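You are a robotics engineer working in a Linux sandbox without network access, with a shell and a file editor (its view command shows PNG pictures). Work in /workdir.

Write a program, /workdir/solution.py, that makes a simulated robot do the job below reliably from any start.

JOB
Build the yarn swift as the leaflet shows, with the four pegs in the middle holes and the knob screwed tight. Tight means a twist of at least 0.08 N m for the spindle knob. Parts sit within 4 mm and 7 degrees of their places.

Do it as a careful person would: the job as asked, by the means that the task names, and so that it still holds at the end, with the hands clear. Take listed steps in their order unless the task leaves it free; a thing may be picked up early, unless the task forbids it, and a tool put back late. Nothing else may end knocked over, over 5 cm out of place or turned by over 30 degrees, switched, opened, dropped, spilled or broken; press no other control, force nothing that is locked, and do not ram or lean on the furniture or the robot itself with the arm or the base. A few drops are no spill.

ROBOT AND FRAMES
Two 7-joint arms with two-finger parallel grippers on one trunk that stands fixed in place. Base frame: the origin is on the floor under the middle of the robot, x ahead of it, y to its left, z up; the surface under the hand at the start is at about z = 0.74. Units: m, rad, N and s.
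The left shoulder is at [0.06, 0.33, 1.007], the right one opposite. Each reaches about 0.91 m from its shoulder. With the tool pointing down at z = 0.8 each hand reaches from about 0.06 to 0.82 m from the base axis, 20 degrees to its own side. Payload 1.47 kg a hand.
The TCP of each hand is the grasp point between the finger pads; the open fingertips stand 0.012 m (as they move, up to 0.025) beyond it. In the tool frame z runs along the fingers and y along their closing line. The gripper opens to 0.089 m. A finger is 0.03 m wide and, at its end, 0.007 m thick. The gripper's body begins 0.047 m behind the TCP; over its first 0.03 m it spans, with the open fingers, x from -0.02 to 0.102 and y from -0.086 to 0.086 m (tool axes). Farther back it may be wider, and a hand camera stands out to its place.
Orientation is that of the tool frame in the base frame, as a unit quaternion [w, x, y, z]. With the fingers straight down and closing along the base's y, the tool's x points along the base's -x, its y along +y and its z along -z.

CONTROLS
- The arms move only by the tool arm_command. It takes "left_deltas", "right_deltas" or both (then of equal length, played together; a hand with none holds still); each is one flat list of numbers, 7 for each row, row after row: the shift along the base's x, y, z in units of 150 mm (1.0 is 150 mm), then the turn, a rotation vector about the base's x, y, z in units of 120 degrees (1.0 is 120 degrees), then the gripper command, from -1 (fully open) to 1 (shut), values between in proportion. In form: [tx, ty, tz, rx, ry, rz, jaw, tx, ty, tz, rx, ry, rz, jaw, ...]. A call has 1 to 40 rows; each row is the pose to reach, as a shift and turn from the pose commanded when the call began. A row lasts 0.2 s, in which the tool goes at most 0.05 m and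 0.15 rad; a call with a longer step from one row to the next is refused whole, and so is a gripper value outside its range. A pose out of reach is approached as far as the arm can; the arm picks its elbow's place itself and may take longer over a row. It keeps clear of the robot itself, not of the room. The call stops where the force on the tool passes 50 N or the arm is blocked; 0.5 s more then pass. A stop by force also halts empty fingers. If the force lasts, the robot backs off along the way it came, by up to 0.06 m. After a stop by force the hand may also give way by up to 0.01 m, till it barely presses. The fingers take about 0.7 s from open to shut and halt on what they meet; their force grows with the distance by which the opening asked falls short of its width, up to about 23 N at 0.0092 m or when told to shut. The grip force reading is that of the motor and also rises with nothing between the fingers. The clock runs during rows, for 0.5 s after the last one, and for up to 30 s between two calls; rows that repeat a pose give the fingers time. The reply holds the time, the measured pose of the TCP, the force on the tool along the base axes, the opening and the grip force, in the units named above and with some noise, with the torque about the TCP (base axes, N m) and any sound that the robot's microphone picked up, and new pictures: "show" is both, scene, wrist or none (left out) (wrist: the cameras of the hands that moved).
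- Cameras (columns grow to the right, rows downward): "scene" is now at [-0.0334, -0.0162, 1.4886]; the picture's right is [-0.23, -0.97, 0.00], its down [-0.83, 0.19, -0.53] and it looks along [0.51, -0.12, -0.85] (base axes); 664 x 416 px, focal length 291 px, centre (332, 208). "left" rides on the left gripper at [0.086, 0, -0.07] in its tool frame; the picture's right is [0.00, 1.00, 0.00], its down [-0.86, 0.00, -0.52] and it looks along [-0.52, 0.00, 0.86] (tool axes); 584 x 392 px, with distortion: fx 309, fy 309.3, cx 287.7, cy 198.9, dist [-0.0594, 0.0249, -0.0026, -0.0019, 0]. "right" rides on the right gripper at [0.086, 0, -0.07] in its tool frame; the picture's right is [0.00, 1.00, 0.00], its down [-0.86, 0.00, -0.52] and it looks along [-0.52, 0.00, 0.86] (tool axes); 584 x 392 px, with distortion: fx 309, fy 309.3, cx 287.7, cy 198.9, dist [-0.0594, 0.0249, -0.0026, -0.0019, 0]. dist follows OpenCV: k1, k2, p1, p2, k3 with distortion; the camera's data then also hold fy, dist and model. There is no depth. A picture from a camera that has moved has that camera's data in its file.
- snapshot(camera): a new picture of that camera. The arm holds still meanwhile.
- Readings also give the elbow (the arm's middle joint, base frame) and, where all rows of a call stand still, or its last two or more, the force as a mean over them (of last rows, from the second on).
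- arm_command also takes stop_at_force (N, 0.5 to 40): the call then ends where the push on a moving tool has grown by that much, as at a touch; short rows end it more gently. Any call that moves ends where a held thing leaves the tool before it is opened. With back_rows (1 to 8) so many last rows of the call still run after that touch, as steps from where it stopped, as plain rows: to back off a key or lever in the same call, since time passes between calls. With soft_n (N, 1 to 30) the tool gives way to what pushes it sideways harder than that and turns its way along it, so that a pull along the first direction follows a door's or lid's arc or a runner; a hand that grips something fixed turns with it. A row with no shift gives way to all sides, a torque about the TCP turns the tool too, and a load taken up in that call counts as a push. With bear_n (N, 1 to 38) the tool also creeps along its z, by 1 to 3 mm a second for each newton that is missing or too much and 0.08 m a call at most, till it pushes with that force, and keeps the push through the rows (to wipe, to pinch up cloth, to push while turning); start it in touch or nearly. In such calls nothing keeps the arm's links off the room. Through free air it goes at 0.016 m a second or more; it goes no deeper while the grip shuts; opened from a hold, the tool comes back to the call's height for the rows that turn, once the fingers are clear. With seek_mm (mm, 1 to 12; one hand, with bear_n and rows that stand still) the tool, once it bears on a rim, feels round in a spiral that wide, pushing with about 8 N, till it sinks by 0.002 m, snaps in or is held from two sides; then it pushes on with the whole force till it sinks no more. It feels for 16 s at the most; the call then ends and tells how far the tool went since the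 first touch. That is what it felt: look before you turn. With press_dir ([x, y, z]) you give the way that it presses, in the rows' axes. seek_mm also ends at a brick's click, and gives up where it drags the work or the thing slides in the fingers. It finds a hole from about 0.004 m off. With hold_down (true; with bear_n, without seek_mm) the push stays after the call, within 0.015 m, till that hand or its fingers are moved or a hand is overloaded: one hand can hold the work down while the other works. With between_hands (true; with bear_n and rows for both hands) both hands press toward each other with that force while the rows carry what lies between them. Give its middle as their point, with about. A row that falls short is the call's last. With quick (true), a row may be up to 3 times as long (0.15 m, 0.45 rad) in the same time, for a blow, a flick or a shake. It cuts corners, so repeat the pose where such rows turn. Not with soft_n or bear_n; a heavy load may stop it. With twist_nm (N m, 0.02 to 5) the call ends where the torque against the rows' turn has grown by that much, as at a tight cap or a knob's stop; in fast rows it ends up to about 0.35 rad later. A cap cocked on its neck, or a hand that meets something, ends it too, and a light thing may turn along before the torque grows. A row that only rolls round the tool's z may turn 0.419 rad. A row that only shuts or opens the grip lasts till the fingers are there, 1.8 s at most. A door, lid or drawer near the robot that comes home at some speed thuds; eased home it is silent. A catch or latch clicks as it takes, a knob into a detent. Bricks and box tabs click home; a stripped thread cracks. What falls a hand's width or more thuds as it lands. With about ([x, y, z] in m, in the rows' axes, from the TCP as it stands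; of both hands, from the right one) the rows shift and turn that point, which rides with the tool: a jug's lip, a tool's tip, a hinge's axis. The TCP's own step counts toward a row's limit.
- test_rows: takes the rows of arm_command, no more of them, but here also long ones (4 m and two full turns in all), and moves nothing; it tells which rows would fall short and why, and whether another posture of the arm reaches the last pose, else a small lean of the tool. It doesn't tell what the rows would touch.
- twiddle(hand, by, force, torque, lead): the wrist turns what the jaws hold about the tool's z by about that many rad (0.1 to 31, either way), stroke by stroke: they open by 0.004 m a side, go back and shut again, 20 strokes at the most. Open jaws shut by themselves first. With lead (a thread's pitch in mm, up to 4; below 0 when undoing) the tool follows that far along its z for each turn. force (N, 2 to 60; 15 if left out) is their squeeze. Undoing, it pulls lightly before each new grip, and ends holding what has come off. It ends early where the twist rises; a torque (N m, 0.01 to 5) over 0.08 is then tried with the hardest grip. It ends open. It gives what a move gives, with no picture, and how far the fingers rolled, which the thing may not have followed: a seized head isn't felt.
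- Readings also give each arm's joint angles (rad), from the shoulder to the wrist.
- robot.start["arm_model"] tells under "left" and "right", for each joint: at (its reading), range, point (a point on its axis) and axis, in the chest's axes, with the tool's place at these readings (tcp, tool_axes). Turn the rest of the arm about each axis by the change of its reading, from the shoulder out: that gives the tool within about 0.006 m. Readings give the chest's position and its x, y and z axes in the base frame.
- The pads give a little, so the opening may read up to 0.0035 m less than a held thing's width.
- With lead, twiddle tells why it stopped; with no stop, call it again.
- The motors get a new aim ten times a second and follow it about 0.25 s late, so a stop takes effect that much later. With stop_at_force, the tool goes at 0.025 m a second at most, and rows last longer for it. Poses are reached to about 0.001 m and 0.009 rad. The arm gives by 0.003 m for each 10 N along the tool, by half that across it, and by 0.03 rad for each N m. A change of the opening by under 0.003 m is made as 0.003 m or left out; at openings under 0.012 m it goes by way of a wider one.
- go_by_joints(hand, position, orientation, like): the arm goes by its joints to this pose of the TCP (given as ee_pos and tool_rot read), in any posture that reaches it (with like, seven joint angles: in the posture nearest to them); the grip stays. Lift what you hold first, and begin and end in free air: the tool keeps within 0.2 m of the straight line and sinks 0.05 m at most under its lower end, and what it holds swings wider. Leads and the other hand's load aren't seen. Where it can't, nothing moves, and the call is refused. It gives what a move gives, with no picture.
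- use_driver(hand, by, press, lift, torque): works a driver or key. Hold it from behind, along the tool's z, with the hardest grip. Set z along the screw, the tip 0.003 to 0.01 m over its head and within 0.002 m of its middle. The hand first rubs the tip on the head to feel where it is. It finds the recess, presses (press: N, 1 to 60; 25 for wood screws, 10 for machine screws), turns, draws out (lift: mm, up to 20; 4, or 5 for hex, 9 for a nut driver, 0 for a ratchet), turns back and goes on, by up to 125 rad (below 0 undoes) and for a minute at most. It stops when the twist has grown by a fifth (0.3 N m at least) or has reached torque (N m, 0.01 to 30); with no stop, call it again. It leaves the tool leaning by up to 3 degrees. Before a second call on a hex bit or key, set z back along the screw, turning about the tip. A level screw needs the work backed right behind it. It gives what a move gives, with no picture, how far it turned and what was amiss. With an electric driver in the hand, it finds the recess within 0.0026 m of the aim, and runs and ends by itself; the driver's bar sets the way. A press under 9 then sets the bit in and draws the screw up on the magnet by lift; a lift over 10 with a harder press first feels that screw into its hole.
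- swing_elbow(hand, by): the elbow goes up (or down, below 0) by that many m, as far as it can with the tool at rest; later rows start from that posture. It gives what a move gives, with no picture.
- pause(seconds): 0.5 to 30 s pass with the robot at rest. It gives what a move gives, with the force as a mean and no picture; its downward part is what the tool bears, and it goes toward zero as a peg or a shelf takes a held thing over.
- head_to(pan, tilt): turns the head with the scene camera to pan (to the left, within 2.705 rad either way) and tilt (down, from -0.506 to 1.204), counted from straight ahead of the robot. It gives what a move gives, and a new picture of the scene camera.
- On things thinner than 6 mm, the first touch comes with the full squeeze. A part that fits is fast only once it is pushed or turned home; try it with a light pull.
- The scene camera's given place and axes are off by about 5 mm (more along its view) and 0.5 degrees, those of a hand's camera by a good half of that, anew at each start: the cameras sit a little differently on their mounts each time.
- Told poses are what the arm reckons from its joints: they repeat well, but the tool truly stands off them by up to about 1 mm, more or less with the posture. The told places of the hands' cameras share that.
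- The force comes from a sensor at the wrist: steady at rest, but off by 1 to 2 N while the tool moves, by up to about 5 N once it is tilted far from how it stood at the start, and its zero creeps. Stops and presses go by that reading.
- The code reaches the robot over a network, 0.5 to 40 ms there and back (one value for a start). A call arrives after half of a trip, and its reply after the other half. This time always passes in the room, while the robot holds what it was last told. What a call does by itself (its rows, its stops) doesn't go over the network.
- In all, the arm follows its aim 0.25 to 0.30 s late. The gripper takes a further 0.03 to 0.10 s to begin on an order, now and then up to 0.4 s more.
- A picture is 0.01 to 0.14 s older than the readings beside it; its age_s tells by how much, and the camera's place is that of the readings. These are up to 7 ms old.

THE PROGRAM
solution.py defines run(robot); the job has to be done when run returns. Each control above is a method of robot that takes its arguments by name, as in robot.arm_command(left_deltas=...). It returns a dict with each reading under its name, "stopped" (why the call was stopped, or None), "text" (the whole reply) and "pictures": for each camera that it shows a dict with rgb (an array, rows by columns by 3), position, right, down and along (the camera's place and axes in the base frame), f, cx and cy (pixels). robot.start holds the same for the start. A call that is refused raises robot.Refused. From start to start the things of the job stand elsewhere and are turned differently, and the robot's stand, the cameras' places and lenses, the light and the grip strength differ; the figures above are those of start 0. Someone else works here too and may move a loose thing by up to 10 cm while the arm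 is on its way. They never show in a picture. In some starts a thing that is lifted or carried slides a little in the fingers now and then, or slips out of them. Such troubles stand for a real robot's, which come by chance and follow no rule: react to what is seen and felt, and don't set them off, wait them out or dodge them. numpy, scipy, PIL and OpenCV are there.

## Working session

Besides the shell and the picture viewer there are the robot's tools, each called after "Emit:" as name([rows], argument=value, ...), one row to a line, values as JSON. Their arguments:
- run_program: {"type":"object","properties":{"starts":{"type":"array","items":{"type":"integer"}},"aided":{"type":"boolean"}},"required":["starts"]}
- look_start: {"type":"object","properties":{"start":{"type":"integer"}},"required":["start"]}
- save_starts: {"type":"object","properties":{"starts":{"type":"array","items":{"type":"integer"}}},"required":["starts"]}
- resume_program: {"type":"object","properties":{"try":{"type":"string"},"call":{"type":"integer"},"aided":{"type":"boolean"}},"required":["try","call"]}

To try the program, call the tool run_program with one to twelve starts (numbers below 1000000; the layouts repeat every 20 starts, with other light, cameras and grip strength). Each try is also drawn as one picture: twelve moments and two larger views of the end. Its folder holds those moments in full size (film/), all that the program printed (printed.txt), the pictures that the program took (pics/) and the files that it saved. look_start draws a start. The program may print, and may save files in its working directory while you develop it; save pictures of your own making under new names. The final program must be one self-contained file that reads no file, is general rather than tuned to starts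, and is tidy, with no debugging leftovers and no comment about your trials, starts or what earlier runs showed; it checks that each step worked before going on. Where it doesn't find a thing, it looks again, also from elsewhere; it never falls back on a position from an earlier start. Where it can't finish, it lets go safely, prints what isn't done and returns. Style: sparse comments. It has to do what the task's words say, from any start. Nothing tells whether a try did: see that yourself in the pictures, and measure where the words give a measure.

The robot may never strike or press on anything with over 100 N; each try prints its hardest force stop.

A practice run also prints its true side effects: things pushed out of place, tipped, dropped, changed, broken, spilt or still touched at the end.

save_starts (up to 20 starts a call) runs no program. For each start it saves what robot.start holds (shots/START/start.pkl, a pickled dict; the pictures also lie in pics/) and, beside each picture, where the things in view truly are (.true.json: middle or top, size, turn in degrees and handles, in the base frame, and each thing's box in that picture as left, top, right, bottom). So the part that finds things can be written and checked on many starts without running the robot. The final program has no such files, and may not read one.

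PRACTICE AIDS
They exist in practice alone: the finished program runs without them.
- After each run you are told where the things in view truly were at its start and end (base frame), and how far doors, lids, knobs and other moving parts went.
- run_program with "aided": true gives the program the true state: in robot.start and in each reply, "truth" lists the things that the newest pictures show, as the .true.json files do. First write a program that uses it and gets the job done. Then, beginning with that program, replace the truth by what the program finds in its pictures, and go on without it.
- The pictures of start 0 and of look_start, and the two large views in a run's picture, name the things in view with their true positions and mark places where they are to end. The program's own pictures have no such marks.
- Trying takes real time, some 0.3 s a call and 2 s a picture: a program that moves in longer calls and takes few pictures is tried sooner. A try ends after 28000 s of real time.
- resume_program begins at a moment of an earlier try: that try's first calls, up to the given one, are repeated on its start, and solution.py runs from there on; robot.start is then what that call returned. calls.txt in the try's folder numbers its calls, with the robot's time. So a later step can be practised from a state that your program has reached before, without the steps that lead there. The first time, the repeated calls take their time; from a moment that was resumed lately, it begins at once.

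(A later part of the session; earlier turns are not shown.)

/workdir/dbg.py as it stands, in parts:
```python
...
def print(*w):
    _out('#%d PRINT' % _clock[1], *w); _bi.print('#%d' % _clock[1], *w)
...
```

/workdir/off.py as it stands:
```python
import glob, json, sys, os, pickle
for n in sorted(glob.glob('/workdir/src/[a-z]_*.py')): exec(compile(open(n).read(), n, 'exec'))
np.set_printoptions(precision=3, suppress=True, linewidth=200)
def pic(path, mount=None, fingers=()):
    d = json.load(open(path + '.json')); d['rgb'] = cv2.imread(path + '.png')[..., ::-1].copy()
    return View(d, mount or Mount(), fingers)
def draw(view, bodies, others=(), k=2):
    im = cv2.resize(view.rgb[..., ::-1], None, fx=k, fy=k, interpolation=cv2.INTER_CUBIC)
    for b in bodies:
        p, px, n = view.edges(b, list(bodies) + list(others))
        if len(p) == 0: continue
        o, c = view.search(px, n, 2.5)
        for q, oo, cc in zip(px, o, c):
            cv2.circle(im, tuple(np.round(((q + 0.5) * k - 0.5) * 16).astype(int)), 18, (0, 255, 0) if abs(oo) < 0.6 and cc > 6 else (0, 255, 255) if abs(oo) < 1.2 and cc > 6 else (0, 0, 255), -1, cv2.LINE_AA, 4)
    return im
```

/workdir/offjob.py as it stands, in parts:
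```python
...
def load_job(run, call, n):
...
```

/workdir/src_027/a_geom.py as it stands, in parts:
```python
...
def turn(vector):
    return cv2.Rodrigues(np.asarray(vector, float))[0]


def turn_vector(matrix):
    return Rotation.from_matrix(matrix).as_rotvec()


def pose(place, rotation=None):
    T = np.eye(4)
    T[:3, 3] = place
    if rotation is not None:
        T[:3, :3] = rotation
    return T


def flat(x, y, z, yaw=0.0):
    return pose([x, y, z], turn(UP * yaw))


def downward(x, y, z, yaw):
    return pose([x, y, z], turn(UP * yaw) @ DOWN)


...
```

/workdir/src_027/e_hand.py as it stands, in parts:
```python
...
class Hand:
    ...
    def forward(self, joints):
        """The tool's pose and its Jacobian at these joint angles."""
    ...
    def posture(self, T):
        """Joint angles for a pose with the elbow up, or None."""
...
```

View /workdir/v/a.png

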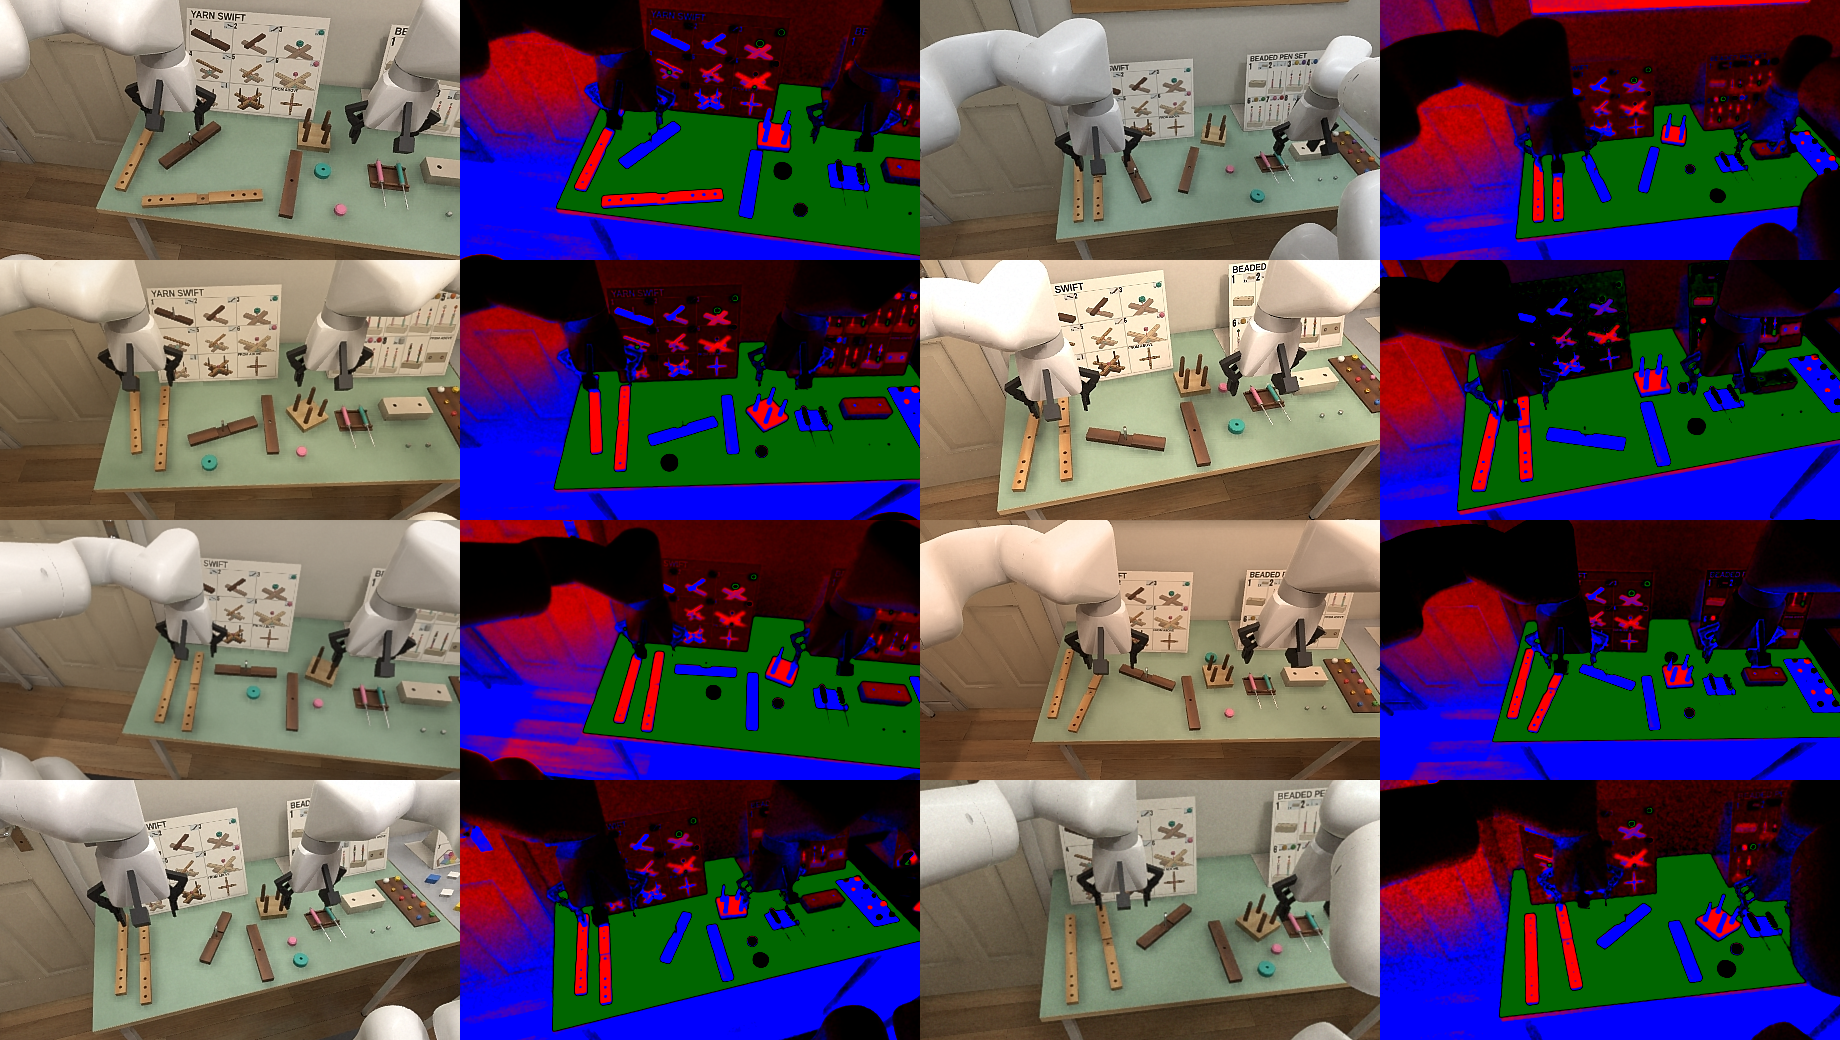

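```bash
cd /workdir && cat > t28.py <<'E'
from offjob import *
job=load_job('027_start23',100,3)
print(job.hands[0].model['range'].T)
def ik(h,T,q):
    for _ in range(40):
        now,J=h.forward(q); miss=np.r_[T[:3,3]-now[:3,3],turn_vector(T[:3,:3]@now[:3,:3].T)]
        if np.abs(miss).max()<3e-4: return q
        J[:,2]=0; q=q+np.clip(J.T@np.linalg.solve(J@J.T+1e-4*np.eye(6),miss),-0.4,0.4)
h=job.hands[0]
for x in (0.38,0.55):
  for yaw in (np.pi,0):
    for d in (-0.5,0,0.5):
        q=h.posture(downward(x,0,0.97,yaw+d)); out=[]
        for k in range(1,13):
            T=flat(x,0,0.97,d)@pose([0,0,0],turn([-k*np.pi/24,0,0]))@downward(0,0,0,yaw)@pose([0,0,-0.02])
            q=None if q is None else ik(h,T,q)
            if k in (6,12): out.append(None if q is None else (round(float(np.minimum(q-h.model['range'][:,0],h.model['range'][:,1]-q).min()),2),q.round(2)))
        print(x,round(yaw,1),d,*out)
E
python3 t28.py
```

```text
[[-3.054 -2.025 -3.054 -0.052 -3.054 -1.658 -3.054]
 [ 3.054  2.059  3.054  3.159  3.054  3.107  3.054]]
0.38 3.1 -0.5 (0.98, array([ 0.42, -0.04,  0.  ,  2.17,  0.85,  1.23, -0.47])) (1.01, array([ 0.18,  0.36,  0.  ,  2.15,  1.31,  1.76, -0.96]))
0.38 3.1 0 (0.67, array([ 0.55, -0.3 ,  0.  ,  2.49,  1.03,  0.78, -0.16])) (0.54, array([ 0.22,  0.02,  0.  ,  2.62,  1.76,  1.47, -1.08]))
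0.38 3.1 0.5 (0.46, array([ 0.84, -0.43,  0.  ,  2.69,  0.99,  0.19,  0.43])) (0.25, array([ 0.55, -0.29,  0.  ,  2.91,  2.55,  1.13, -1.29]))
0.38 0 -0.5 (-0.56, array([ 0.42, -0.04,  0.  ,  2.17,  0.85,  1.23, -3.61])) (-1.05, array([ 0.18,  0.36,  0.  ,  2.15,  1.31,  1.76, -4.1 ]))
0.38 0 0 (-0.24, array([ 0.55, -0.3 ,  0.  ,  2.49,  1.03,  0.78, -3.3 ])) (-1.16, array([ 0.22,  0.02,  0.  ,  2.62,  1.76,  1.47, -4.22]))
0.38 0 0.5 (0.34, array([ 0.84, -0.43,  0.  ,  2.69,  0.99,  0.19, -2.71])) (-1.38, array([ 0.55, -0.29,  0.  ,  2.91,  2.55,  1.13, -4.44]))
0.55 3.1 -0.5 (1.52, array([ 0.29,  0.49,  0.  ,  1.47,  0.77,  1.44, -0.42])) (1.23, array([ 0.12,  0.83,  0.  ,  1.39,  1.33,  1.87, -0.69]))
0.55 3.1 0 (1.24, array([ 0.35,  0.2 ,  0.  ,  1.92,  0.95,  0.95, -0.2 ])) (1.13, array([ 0.14,  0.44,  0.  ,  2.02,  1.68,  1.48, -0.9 ]))
0.55 3.1 0.5 (0.98, array([0.53, 0.04, 0.  , 2.18, 1.08, 0.42, 0.13])) (0.75, array([ 0.32,  0.18,  0.  ,  2.4 ,  2.3 ,  1.17, -1.16]))
0.55 0 -0.5 None None
0.55 0 0 (-0.29, array([ 0.35,  0.2 ,  0.  ,  1.92,  0.95,  0.95, -3.34])) (-0.99, array([ 0.14,  0.44,  0.  ,  2.02,  1.68,  1.48, -4.04]))
0.55 0 0.5 (0.04, array([ 0.53,  0.04,  0.  ,  2.18,  1.08,  0.42, -3.01])) (-1.25, array([ 0.32,  0.18,  0.  ,  2.4 ,  2.3 ,  1.17, -4.3 ]))
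```

```bash
cd /workdir && ls && wc -l src/* && cat mk.sh && cat dbg.py
```

```text
__pycache__
base.py
bench.py
dbg.py
dev.py
e1.py
e2.py
e3.py
e4.py
e5.py
e6.py
e7.py
e8.py
e9.py
ed.py
inj.py
lg.sh
mk.sh
mont.py
off.py
offjob.py
pics
plot.py
runs
shots
solution.py
sp.py
src
src_012
src_013
src_027
src_pre1
src_pre3
start0
t1.py
t10.py
t11.py
t12.py
t12b.py
t13.py
t14.py
t15.py
t16.py
t17.py
t18.py
t19.py
t2.py
t20.py
t21.py
t22.py
t23.py
t24.py
t25.py
t26.py
t27.py
t28.py
t3.py
t4.py
t5.py
t6.py
t7.py
t8.py
t9.py
v
x1.py
x2.py
x3.py
x4.py
   84 src/a_geom.py
  152 src/b_shapes.py
  171 src/c_fit.py
  165 src/d_find.py
  169 src/e_hand.py
   86 src/f_room.py
  281 src/g_scene.py
  284 src/h_plan.py
  530 src/i_job.py
 1922 total
cd /workdir; cat src/[a-z]_*.py > solution.py; [ "$1" = final ] || cat dbg.py $1 >> solution.py; python3 -m py_compile solution.py


import pickle as _pk, os as _os, time as _time, builtins as _bi, traceback as _tb
np.set_printoptions(precision=2, suppress=True, linewidth=220)
_n = [0]
_clock = [0.0, 0]
_job = [None]
_logf = open('log.txt', 'w')
def _out(*w):
    _bi.print(*w, file=_logf, flush=True)
def print(*w):
    _out('#%d PRINT' % _clock[1], *w); _bi.print('#%d' % _clock[1], *w)
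def _draw(view, bodies, others, k=2):
    im = cv2.resize(view.rgb[..., ::-1], None, fx=k, fy=k, interpolation=cv2.INTER_CUBIC)
    for b in bodies:
        p, px, n = view.edges(b, list(bodies) + list(others))
        if len(p) == 0: continue
        o, c = view.search(px, n, 2.5)
        for q, oo, cc in zip(px, o, c):
            cv2.circle(im, tuple(np.round(((q + 0.5) * k - 0.5) * 16).astype(int)), 18, (0, 255, 0) if abs(oo) < 0.6 and cc > 6 else (0, 255, 255) if abs(oo) < 1.2 and cc > 6 else (0, 0, 255), -1, cv2.LINE_AA, 4)
    return im
def _state(job):
    sc = job.scene; all_ = [*sc.parts.values(), *sc.pegs]
    ix = lambda l: [all_.index(b) for b in l]
    return dict(head=(job.head.T, job.head.sure), T=[b.T for b in all_], built=ix(sc.built), racked=ix(sc.racked), lost=ix(sc.lost),
                room={k: (np.float16(v) if isinstance(v, np.ndarray) and v.ndim == 2 else v) for k, v in vars(sc.room).items()} if sc.room else None,
                job={k: v for k, v in vars(job).items() if isinstance(v, (bool, int, float, np.bool_))},
                hands=[dict(mount=h.mount.T, calibrated=h.mount.sure, taken=h.taken, missed=list(h.missed), jaw=h.jaw, hold=h.hold, T=h.T, opening=h.opening, held=all_.index(h.held) if h.held else None) for h in job.hands])
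def _restore(job, st):
    sc = job.scene; all_ = [*sc.parts.values(), *sc.pegs]
    for b, T in zip(all_, st['T']): b.T = T
    sc.built, sc.racked, sc.lost = ([all_[i] for i in st[k]] for k in ('built', 'racked', 'lost'))
    if st['room']:
        sc.room = Room.__new__(Room); vars(sc.room).update({k: (np.float32(v) if isinstance(v, np.ndarray) else v) for k, v in st['room'].items()})
    vars(job).update({"mapped": True, **st["job"]}); job.head.T, job.head.sure = st.get('head', (np.eye(4), False))
    for h, d in zip(job.hands, st['hands']):
        h.mount.T, h.mount.sure, h.jaw, h.hold, h.taken = d['mount'], d['calibrated'], d['jaw'], d['hold'], d.get('taken')
        h.held = None if d['held'] is None else all_[d['held']]
_states = {}
_rooms = {}
def _checkpoint():
    st = _state(_job[0]); key = id(_job[0].scene.room)
    if st['room']: st['room'] = _rooms.setdefault(key, (st['room'], _job[0].scene.room))[0]
    _states[_clock[1]] = st
def log(*w):
    if w[0] == 'track':
        _, view, bodies, others, (score, Ts) = w
        for b, T in zip(bodies, Ts): b.T = T
        _n[0] += 1
        _out('   [%d] track %s%s %.2f' % (_n[0], bodies[0].name, '+%d' % (len(bodies) - 1) if len(bodies) > 1 else '', score), bodies[0].T[:3, 3].round(4) * 1000, '%.1f' % np.degrees(yaw_of(bodies[0].T)))
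        if score < 0.7 and not (len(bodies) == 1 and bodies[0] in _job[0].scene.built and bodies[0].name in BARS):
            cv2.imwrite('t%03d.jpg' % _n[0], _draw(view, bodies, others), [cv2.IMWRITE_JPEG_QUALITY, 80])
        return
    if w[0] == 'rest' or w[0] == 'seated' and np.abs(w[2]).max() > 15: return
    if w[0] == 'trouble':
        if not isinstance(w[1], Trouble): _out(_tb.format_exc())
        return
    if w[0] == 'step': _checkpoint()
    _out('#%d %.0fs' % (_clock[1], _clock[0]), *[round(float(x), 3) if isinstance(x, (float, np.floating)) else x for x in w])
class _Proxy:
    def __init__(s, r): s.__dict__['r'] = r
    def __getattr__(s, k):
        f = getattr(s.r, k)
        if k in ('start', 'Refused'): return f
        def g(**kw):
            out = f(**kw); _clock[1] += 1; _clock[0] = out.get('clock', _clock[0])
            extra = [l for l in out['text'].split('\n') if not l.startswith(('left', 'right', 'chest', 'head', 'clock', 'taken'))]
            extra = [l for l in extra if 'changed by as much' not in l and 'torque grew' not in l and 'so far' not in l]
            if extra: _out('   !!', _clock[1], k, extra)
            if k == 'snapshot': _checkpoint()
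            return out
        return g
_RESUME = None
def run(robot):
    t0 = _time.time()
    job = _job[0] = Job(_Proxy(robot))
    try:
        if _RESUME:
            _restore(job, _pk.load(open('/workdir/runs/%s/states.pkl' % _RESUME[0], 'rb'))[_RESUME[1]]); _clock[1] = _RESUME[1]
            for h in job.hands: h.note(robot.start)
            if '_resumed' in globals(): _resumed(job)
        job.build()
    finally:
        _pk.dump(_states, open('states.pkl', 'wb'))
        _out('wall %.0f s, cpu %.0f s' % (_time.time() - t0, _time.process_time()))
```

```bash
cd /workdir && cat src/a_*.py src/b_*.py src/c_*.py
```

```text
"""Builds the yarn swift: crossed feet, spacer ring, crossed arms, knob, and a peg in each middle hole."""
from collections import Counter, namedtuple
from contextlib import suppress
from itertools import combinations, product

import cv2
import numpy as np
from scipy.spatial.transform import Rotation

TABLE = 0.74
UP = np.array([0.0, 0.0, 1.0])
DOWN = np.diag([-1.0, 1.0, -1.0])


# ---------------------------------------------------------------- geometry

def turn(vector):
    return cv2.Rodrigues(np.asarray(vector, float))[0]


def turn_vector(matrix):
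    return Rotation.from_matrix(matrix).as_rotvec()


def pose(place, rotation=None):
    T = np.eye(4)
    T[:3, 3] = place
    if rotation is not None:
        T[:3, :3] = rotation
    return T


def flat(x, y, z, yaw=0.0):
    return pose([x, y, z], turn(UP * yaw))


def downward(x, y, z, yaw):
    return pose([x, y, z], turn(UP * yaw) @ DOWN)


def inverse(T):
    return np.linalg.inv(T)


def apply(T, points):
    return np.asarray(points, float) @ T[:3, :3].T + T[:3, 3]


def shifted(T, shift):
    return pose(T[:3, 3] + shift, T[:3, :3])


def at_height(T, z):
    return shifted(T, UP * (z - T[2, 3]))


def on_table(T):
    return flat(*T[:2, 3], TABLE, yaw_of(T))


def yaw_of(T):
    return np.arctan2(-T[0, 1], T[1, 1])


def lean_of(T):
    return np.arccos(np.clip(abs(T[2, 2]), 0, 1))


def wrap(angle, period=2 * np.pi):
    return (angle + period / 2) % period - period / 2


def unit(v):
    return v / np.maximum(np.linalg.norm(v, axis=-1, keepdims=True), 1e-12)


def apart(A, B):
    return np.linalg.norm(A[:2, 3] - B[:2, 3])


def cheapest(options):
    """The option whose first item, its cost, is least."""
    return min(options, key=lambda option: option[0])


# ---------------------------------------------------------------- shapes

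CREASE, OUTLINE, HOLE = 0, 1, 2


class Shape:
    """Edges to look for in pictures, and solids that hide them. The origin is the middle of the underside."""

    def __init__(self):
        self.rows, self.boxes, self.drums, self.flanks = [], [], [], []

    def edge(self, point, along, face_a, face_b, depth_a=1.0, depth_b=1.0, kind=0):
        self.rows.append(np.r_[point, along, face_a, face_b, depth_a, depth_b, kind])

    def line(self, a, b, *faces):
        a, b = np.array(a, float), np.array(b, float)
        count = max(2, int(np.linalg.norm(b - a) / 0.004))
        for t in (np.arange(count) + 0.75) / (count + 0.5):
            self.edge(a + (b - a) * t, unit(b - a), *faces)

    def circle(self, x, z, radius, face_a, face_b, kind):
        count = int(np.clip(radius * 3200, 16, 56))
        for angle in np.arange(count) * 2 * np.pi / count:
            out = np.array([np.cos(angle), np.sin(angle), 0])
            self.edge([x, 0, z] + out * radius, np.cross(UP, out),
                      out * face_a[0] + UP * face_a[1], out * face_b[0] + UP * face_b[1], kind=kind)

    def hole(self, x, z, radius, facing=1):
        self.circle(x, z, radius, (0, facing), (0, facing), HOLE)
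        return self

    def turned(self, profile):
        """A round body from its (radius, z) profile, bottom to top."""
        profile = np.array(profile, float)
        steps = unit(np.diff(profile, axis=0))
        normals = [(0, -1)] + [(s[1], -s[0]) for s in steps] + [(0, 1)]
        for i, (radius, z) in enumerate(profile):
            self.circle(0, z, radius, normals[i], normals[i + 1], OUTLINE)
        for (r0, z0), (r1, z1) in zip(profile, profile[1:]):
            self.drums.append((z0, z1, min(r0, r1)))
            if z1 - z0 > 0.005:
                self.flanks.append((r0, z0, r1, z1))
        return self

    def block(self, x0, x1, width, z0, z1):
        self.boxes.append((np.array([x0, -width / 2, z0]), np.array([x1, width / 2, z1])))

    def edges(self, eye):
        """Points, tangents and kinds of the edges that face a camera at eye."""
        rows = np.array(self.rows)
        sight = eye - rows[:, :3]
        square = (sight ** 2).sum(1)
        seen = [(sight * rows[:, 6 + 3 * i:9 + 3 * i]).sum(1) * rows[:, 12 + i] / square for i in (0, 1)]
        thin = [(s > -0.001) & (s < 0.011) for s in seen]
        outline = (seen[0] > 0) != (seen[1] > 0)
        keep = (np.maximum(*seen) > 0) & (outline | (rows[:, 14] != OUTLINE))
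        keep &= (rows[:, 14] != CREASE) | ~(thin[0] | thin[1])
        points, tangents = [rows[keep, :3]], [rows[keep, 3:6]]
        kinds = [np.where(outline, OUTLINE, rows[:, 14])[keep]]
        reach, bearing = np.hypot(*eye[:2]), np.arctan2(eye[1], eye[0])
        for r0, z0, r1, z1 in self.flanks:
            cosine = (r0 + (r1 - r0) * (eye[2] - z0) / (z1 - z0)) / max(reach, 1e-6)
            if abs(cosine) < 0.95:
                count = max(3, int((z1 - z0) / 0.002))
                t = ((np.arange(count) + 0.5) / count)[:, None]
                for angle in (bearing - np.arccos(cosine), bearing + np.arccos(cosine)):
                    out = np.array([np.cos(angle), np.sin(angle), 0])
                    a, b = out * r0 + UP * z0, out * r1 + UP * z1
                    points.append(a + (b - a) * t)
                    tangents.append(np.tile(unit(b - a), (count, 1)))
                    kinds.append(np.full(count, OUTLINE))
        return np.vstack(points), np.vstack(tangents), np.concatenate(kinds)

    def hulls(self):
        """The corners of each convex solid."""
        ring = np.array([[np.cos(a), np.sin(a), 0] for a in np.arange(12) * np.pi / 6])
        hulls = [np.array(np.meshgrid(*zip(low, high))).reshape(3, -1).T for low, high in self.boxes]
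        return hulls + [np.vstack([ring * r + UP * z0, ring * r + UP * z1]) for z0, z1, r in self.drums]

    def hides(self, points, eye, grow):
        """Which points lie behind the solids, grown by a margin."""
        ray = eye - points
        ray = np.where(np.abs(ray) < 1e-9, 1e-9, ray)
        hidden = np.zeros(len(points), bool)
        for low, high in self.boxes:
            a, b = (low - grow - points) / ray, (high + grow - points) / ray
            hidden |= np.maximum(np.minimum(a, b).max(1), 0) < np.minimum(np.maximum(a, b).min(1), 1)
        for z0, z1, radius in self.drums:
            a, b = (z0 - grow - points[:, 2]) / ray[:, 2], (z1 + grow - points[:, 2]) / ray[:, 2]
            first, last = np.maximum(np.minimum(a, b), 0), np.minimum(np.maximum(a, b), 1)
            t = np.clip(-(points[:, :2] * ray[:, :2]).sum(1) / (ray[:, :2] ** 2).sum(1), first, last)
            near = np.linalg.norm(points[:, :2] + ray[:, :2] * t[:, None], axis=1)
            hidden |= (first < last) & (near < radius + grow)
        return hidden


def plank(length, width, height, notch=0.0, notch_up=True, holes=(), bore=0.0):
    """A bar with a half-lap notch in its middle."""
    shape = Shape()
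    X, Y, Z = np.eye(3)
    l, w, n, half = length / 2, width / 2, notch / 2, height / 2
    cut, whole, way = (height, 0.0, Z) if notch_up else (0.0, height, -Z)
    for s in (-1, 1):
        shape.block(*sorted((s * n, s * l)), width, 0, height)
        shape.line([-l, s * w, whole], [l, s * w, whole], -way, s * Y, width, height)
        for z, face in ((cut, way), (whole, -way)):
            shape.line([s * l, -w, z], [s * l, w, z], face, s * X, length, height)
        for t in (-1, 1):
            shape.line([s * n, t * w, cut], [s * l, t * w, cut], way, t * Y, width, height)
            shape.line([s * l, t * w, 0], [s * l, t * w, height], s * X, t * Y, width, length)
        if notch:
            shape.line([s * n, -w, cut], [s * n, w, cut], way, -s * X, length, half)
            shape.line([-n, s * w, half], [n, s * w, half], way, s * Y, width, half)
    shape.block(-n - 0.001, n + 0.001, width, *sorted((whole, half)))
    for x, radius in holes:
        shape.hole(x, height, radius)
    if bore:
        shape.hole(0, half if notch_up else height, bore)
    return shape


FOOT, ARM = (0.22, 0.036, 0.018), (0.32, 0.030, 0.016)
RING_HEIGHT, KNOB_HEIGHT, PEG_LENGTH, TENON, SPINDLE = 0.020, 0.022, 0.090, 0.015, 0.0648
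HOLDER, HOLDER_PITCH, MIDDLE_HOLE, THREAD = (0.096, 0.096, 0.022), 0.056, 0.11, 0.009
ARM_HOLES = [(s * x, 0.00475) for x in (0.08, MIDDLE_HOLE, 0.14) for s in (-1, 1)]
SHAPES = {
    'spindle foot': plank(*FOOT, notch=0.0392).hole(0, SPINDLE, 0.003),
    'cross foot': plank(*FOOT, notch=0.0392, notch_up=False, bore=0.00455),
    'ring': Shape().turned([(0.0213, 0), (0.023, 0.0018), (0.023, 0.0182), (0.0213, RING_HEIGHT)]).hole(0, 0.0195, 0.0047),
    'lower arm': plank(*ARM, notch=0.0326, holes=ARM_HOLES, bore=0.0045),
    'upper arm': plank(*ARM, notch=0.0326, notch_up=False, holes=ARM_HOLES, bore=0.0045),
    'knob': Shape().turned([(0.009, 0), (0.015, 0.005), (0.015, 0.018), (0.011, KNOB_HEIGHT)]).hole(0, 0, 0.004, -1),
    'holder': plank(*HOLDER),
    'peg': Shape().turned([(0.0034, 0), (0.0043, 0.0015), (0.0043, TENON - 1e-5), (0.0079, TENON),
                           (0.0068, 0.085), (0.0045, PEG_LENGTH)]),
}
SHAPES['spindle foot'].drums.append((0.009, SPINDLE, 0.004))
# length of a round part, and how it lies on its side: the height of its axis at the bottom end, and its slope
ROUND = {'ring': (RING_HEIGHT, 0.023, 0.0), 'knob': (KNOB_HEIGHT, 0.015, 0.0), 'peg': (PEG_LENGTH, 0.0081, 0.016)}
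SQUAT = ('ring', 'knob')


def on_side(name, spot):
    """The pose of a round part that lies along the x axis of a spot."""
    length, height, slope = ROUND[name]
    return spot @ pose([-length / 2, 0, height], turn([0, np.pi / 2 + slope, 0]))


def upturned(name, spot):
    return spot @ pose([0, 0, ROUND[name][0]], DOWN)


# ---------------------------------------------------------------- cameras and edge fitting

class Body:
    def __init__(self, shape, T, name=''):
        self.shape, self.T, self.name = shape, T, name

    @property
    def middle(self):
        return apply(self.T, UP * (ROUND[self.name][0] / 2 if self.name in ROUND else 0.01))

    @property
    def upright(self):
        return self.T[2, 2] > 0.85 or self.name not in ROUND


def part(name, T):
    return Body(SHAPES[name], T, name)


def carry(bodies, motion):
    for body in bodies:
        body.T = motion @ body.T


class Mount:
    """How a camera truly sits, against its told place."""
    SPREAD = [0.003] * 3 + [0.006] * 3

    def __init__(self):
        self.T, self.sure = np.eye(4), False


class View:
    """A picture with its camera; fingers hide part of it."""

    def __init__(self, picture, mount, fingers=()):
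        self.rgb = np.asarray(picture['rgb'])
        u, _, v = np.linalg.svd(np.array([picture['right'], picture['down'], picture['along']], float).T)
        self.told, self.mount, self.fingers = pose(picture['position'], u @ v), mount, list(fingers)
        self.focal = np.array([picture['f'], picture.get('fy', picture['f'])], float)
        self.centre = np.array([picture['cx'], picture['cy']], float)
        self.dist = np.array(picture.get('dist', np.zeros(5)), float)
        self.size = np.array(self.rgb.shape[1::-1])
        self.smooth = cv2.GaussianBlur(self.rgb.astype(np.float32), (0, 0), 0.7)
        self.tones = self.smooth @ np.float32([[0.33, 1.4, -0.5], [0.33, -1.4, -0.5], [0.33, 0, 1.0]])

    @property
    def T(self):
        return self.told @ self.mount.T

    def project(self, points):
        local = apply(inverse(self.T), points)
        depth = np.maximum(local[..., 2], 1e-3)
        x, y = local[..., 0] / depth, local[..., 1] / depth
        k1, k2, p1, p2, k3 = self.dist
        r = np.minimum(x * x + y * y, 2.0)
        radial = 1 + r * (k1 + r * (k2 + r * k3))
        bent = np.stack([x * radial + 2 * p1 * x * y + p2 * (r + 2 * np.minimum(x * x, 2)),
                         y * radial + 2 * p2 * x * y + p1 * (r + 2 * np.minimum(y * y, 2))], -1)
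        return np.clip(bent * self.focal + self.centre, -2e4, 2e4)

    def sight(self, pixels, z):
        """The points at height z that show at these pixels."""
        local = cv2.undistortPoints(np.reshape((pixels - self.centre) / self.focal, (-1, 1, 2)), np.eye(3), self.dist)[:, 0]
        rays = np.c_[local, np.ones(len(local))] @ self.T[:3, :3].T
        return self.T[:3, 3] + rays * ((z - self.T[2, 3]) / np.minimum(rays[:, 2], -1e-3))[:, None]

    def inside(self, pixels, margin=0):
        return ((pixels >= margin) & (pixels <= self.size - 1 - margin)).all(-1)

    def silhouettes(self, bodies, grow=0):
        mask = np.zeros(self.rgb.shape[:2], np.uint8)
        for body in bodies:
            for hull in body.shape.hulls():
                cv2.fillConvexPoly(mask, cv2.convexHull(np.int32(self.project(apply(body.T, hull)).round())), 1)
        return cv2.dilate(mask, np.ones((2 * grow + 1, 2 * grow + 1), np.uint8)) > 0

    def edges(self, body, others):
        """The body's visible edge points, with their pixels and picture normals."""
        eye = self.T[:3, 3]
        points, tangents, kinds = body.shape.edges(apply(inverse(body.T), eye))
        points, tangents = apply(body.T, points), tangents @ body.T[:3, :3].T
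        pixels = self.project(points)
        along = self.project(points + tangents * 1e-4) - pixels
        keep = self.inside(pixels, 5)
        for other in {body, *others, *self.fingers}:
            back, test = inverse(other.T), keep & (kinds != HOLE) if other is body else keep
            grow = -0.0003 if other is body else 0.0005
            keep[test] = ~other.shape.hides(apply(back, points[test]), apply(back, eye), grow)
        along = unit(along[keep])
        return points[keep], pixels[keep], np.stack([-along[:, 1], along[:, 0]], 1)

    def search(self, pixels, normals, reach):
        """Offset along each normal to the picture's edge, and that edge's contrast."""
        steps = np.arange(-reach - 1.5, reach + 1.6, 0.5)
        along = normals[:, ::-1] * [1, -1]
        profile = 0
        for side in (-1.0, 0.0, 1.0):
            grid = np.float32((pixels + along * side)[:, None] + normals[:, None] * steps[:, None])
            profile = profile + cv2.remap(self.tones, grid, None, cv2.INTER_CUBIC, borderMode=cv2.BORDER_REPLICATE) / 3
        slope = np.linalg.norm(profile[:, 4:] - profile[:, :-4], axis=2)
        left, middle, right, steps = slope[:, :-2], slope[:, 1:-1], slope[:, 2:], steps[3:-3]
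        merit = np.where((middle >= left) & (middle > right), middle, 0) / (1 + (steps / reach) ** 2)
        i, best = np.arange(len(pixels)), merit.argmax(1)
        left, middle, right = left[i, best], middle[i, best], right[i, best]
        offset = steps[best] + 0.25 * np.clip((right - left) / np.maximum(2 * middle - left - right, 1e-6), -1, 1)
        return offset, np.where(merit[i, best] > 0, middle, 0)

    def measure(self, body, others, reach):
        """Per edge point: its place, how its pixel moves with it, offset to the picture's edge, weight."""
        points, pixels, normals = self.edges(body, others)
        if len(points) == 0:
            return np.zeros((0, 3)), np.zeros((0, 3)), np.zeros(0), np.zeros(0)
        offset, contrast = self.search(pixels, normals, reach)
        slope = np.stack([((self.project(points + e * 1e-5) - pixels) * normals).sum(1) / 1e-5 for e in np.eye(3)], 1)
        return points, slope, offset, np.clip((contrast - 5) / 25, 0, 1)


class Group:
    """Bodies that move as one; spread tells how far they may shift along and turn about the frame's axes."""

    def __init__(self, bodies, spread, frame=None):
        self.bodies, self.spread = list(bodies), np.array(spread, float)
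        self.anchor = inverse(bodies[0].T) @ (pose(bodies[0].T[:3, 3]) if frame is None else frame)

    @property
    def frame(self):
        return self.bodies[0].T @ self.anchor


def leverage(frame, points, slope):
    return np.hstack([slope @ frame[:3, :3], np.cross(points - frame[:3, 3], slope) @ frame[:3, :3]])


def fit(views, groups, others=(), reaches=(6, 4, 2.5, 2, 2), with_mount=False):
    """Moves the groups, and the camera's mount if asked, till the edges lie on those of the pictures."""
    bodies = list(dict.fromkeys(body for group in groups for body in group.bodies))
    spread = np.concatenate([group.spread for group in groups] + [Mount.SPREAD if with_mount else np.zeros(6)])
    moved = np.zeros(len(spread))
    for reach in reaches:
        rows, offsets, weights = [], [], []
        for view in views:
            for body in bodies:
                points, slope, offset, weight = view.measure(body, [*bodies, *others], reach)
                columns = [leverage(group.frame, points, slope) * (body in group.bodies) for group in groups]
                rows.append(np.hstack(columns + [-leverage(view.T, points, slope)]) * spread)
                offsets.append(offset)
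                weights.append(weight)
        J, offset, weight = np.vstack(rows), np.concatenate(offsets), np.concatenate(weights)
        step = np.zeros(len(spread))
        for scale in np.geomspace(reach, max(0.5, reach / 5), 6):
            w = weight / (1 + ((offset - J @ step) / scale) ** 2) ** 2
            step = np.linalg.solve(J.T @ (J * w[:, None]) + np.eye(len(spread)), J.T @ (w * offset) - moved)
        moved += step
        changes = [pose(d[:3], turn(d[3:])) for d in (step * spread).reshape(-1, 6)]
        for group, change in zip(groups, changes):
            carry(group.bodies, group.frame @ change @ inverse(group.frame))
        views[0].mount.T = views[0].mount.T @ changes[-1]


def agreement(view, bodies, others=()):
    """The share of edge points that lie on edges of the picture, in the level direction that is borne out worst."""
    measured = [view.measure(body, [*bodies, *others], 2.5) for body in bodies]
    slope, offset, weight = (np.concatenate([m[i] for m in measured]) for i in (1, 2, 3))
    found = (np.abs(offset) < np.maximum(1.2, 0.0007 * np.linalg.norm(slope, axis=1))) & (weight > 0.04)
    level = unit(slope[:, :2])
    headings = yaw_of(bodies[0].T) + np.array([0, np.pi / 2])
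    shares = (level @ np.array([np.cos(headings), np.sin(headings)])) ** 2
    return float((found @ shares / (shares.sum(0) + 1.5)).min())
```

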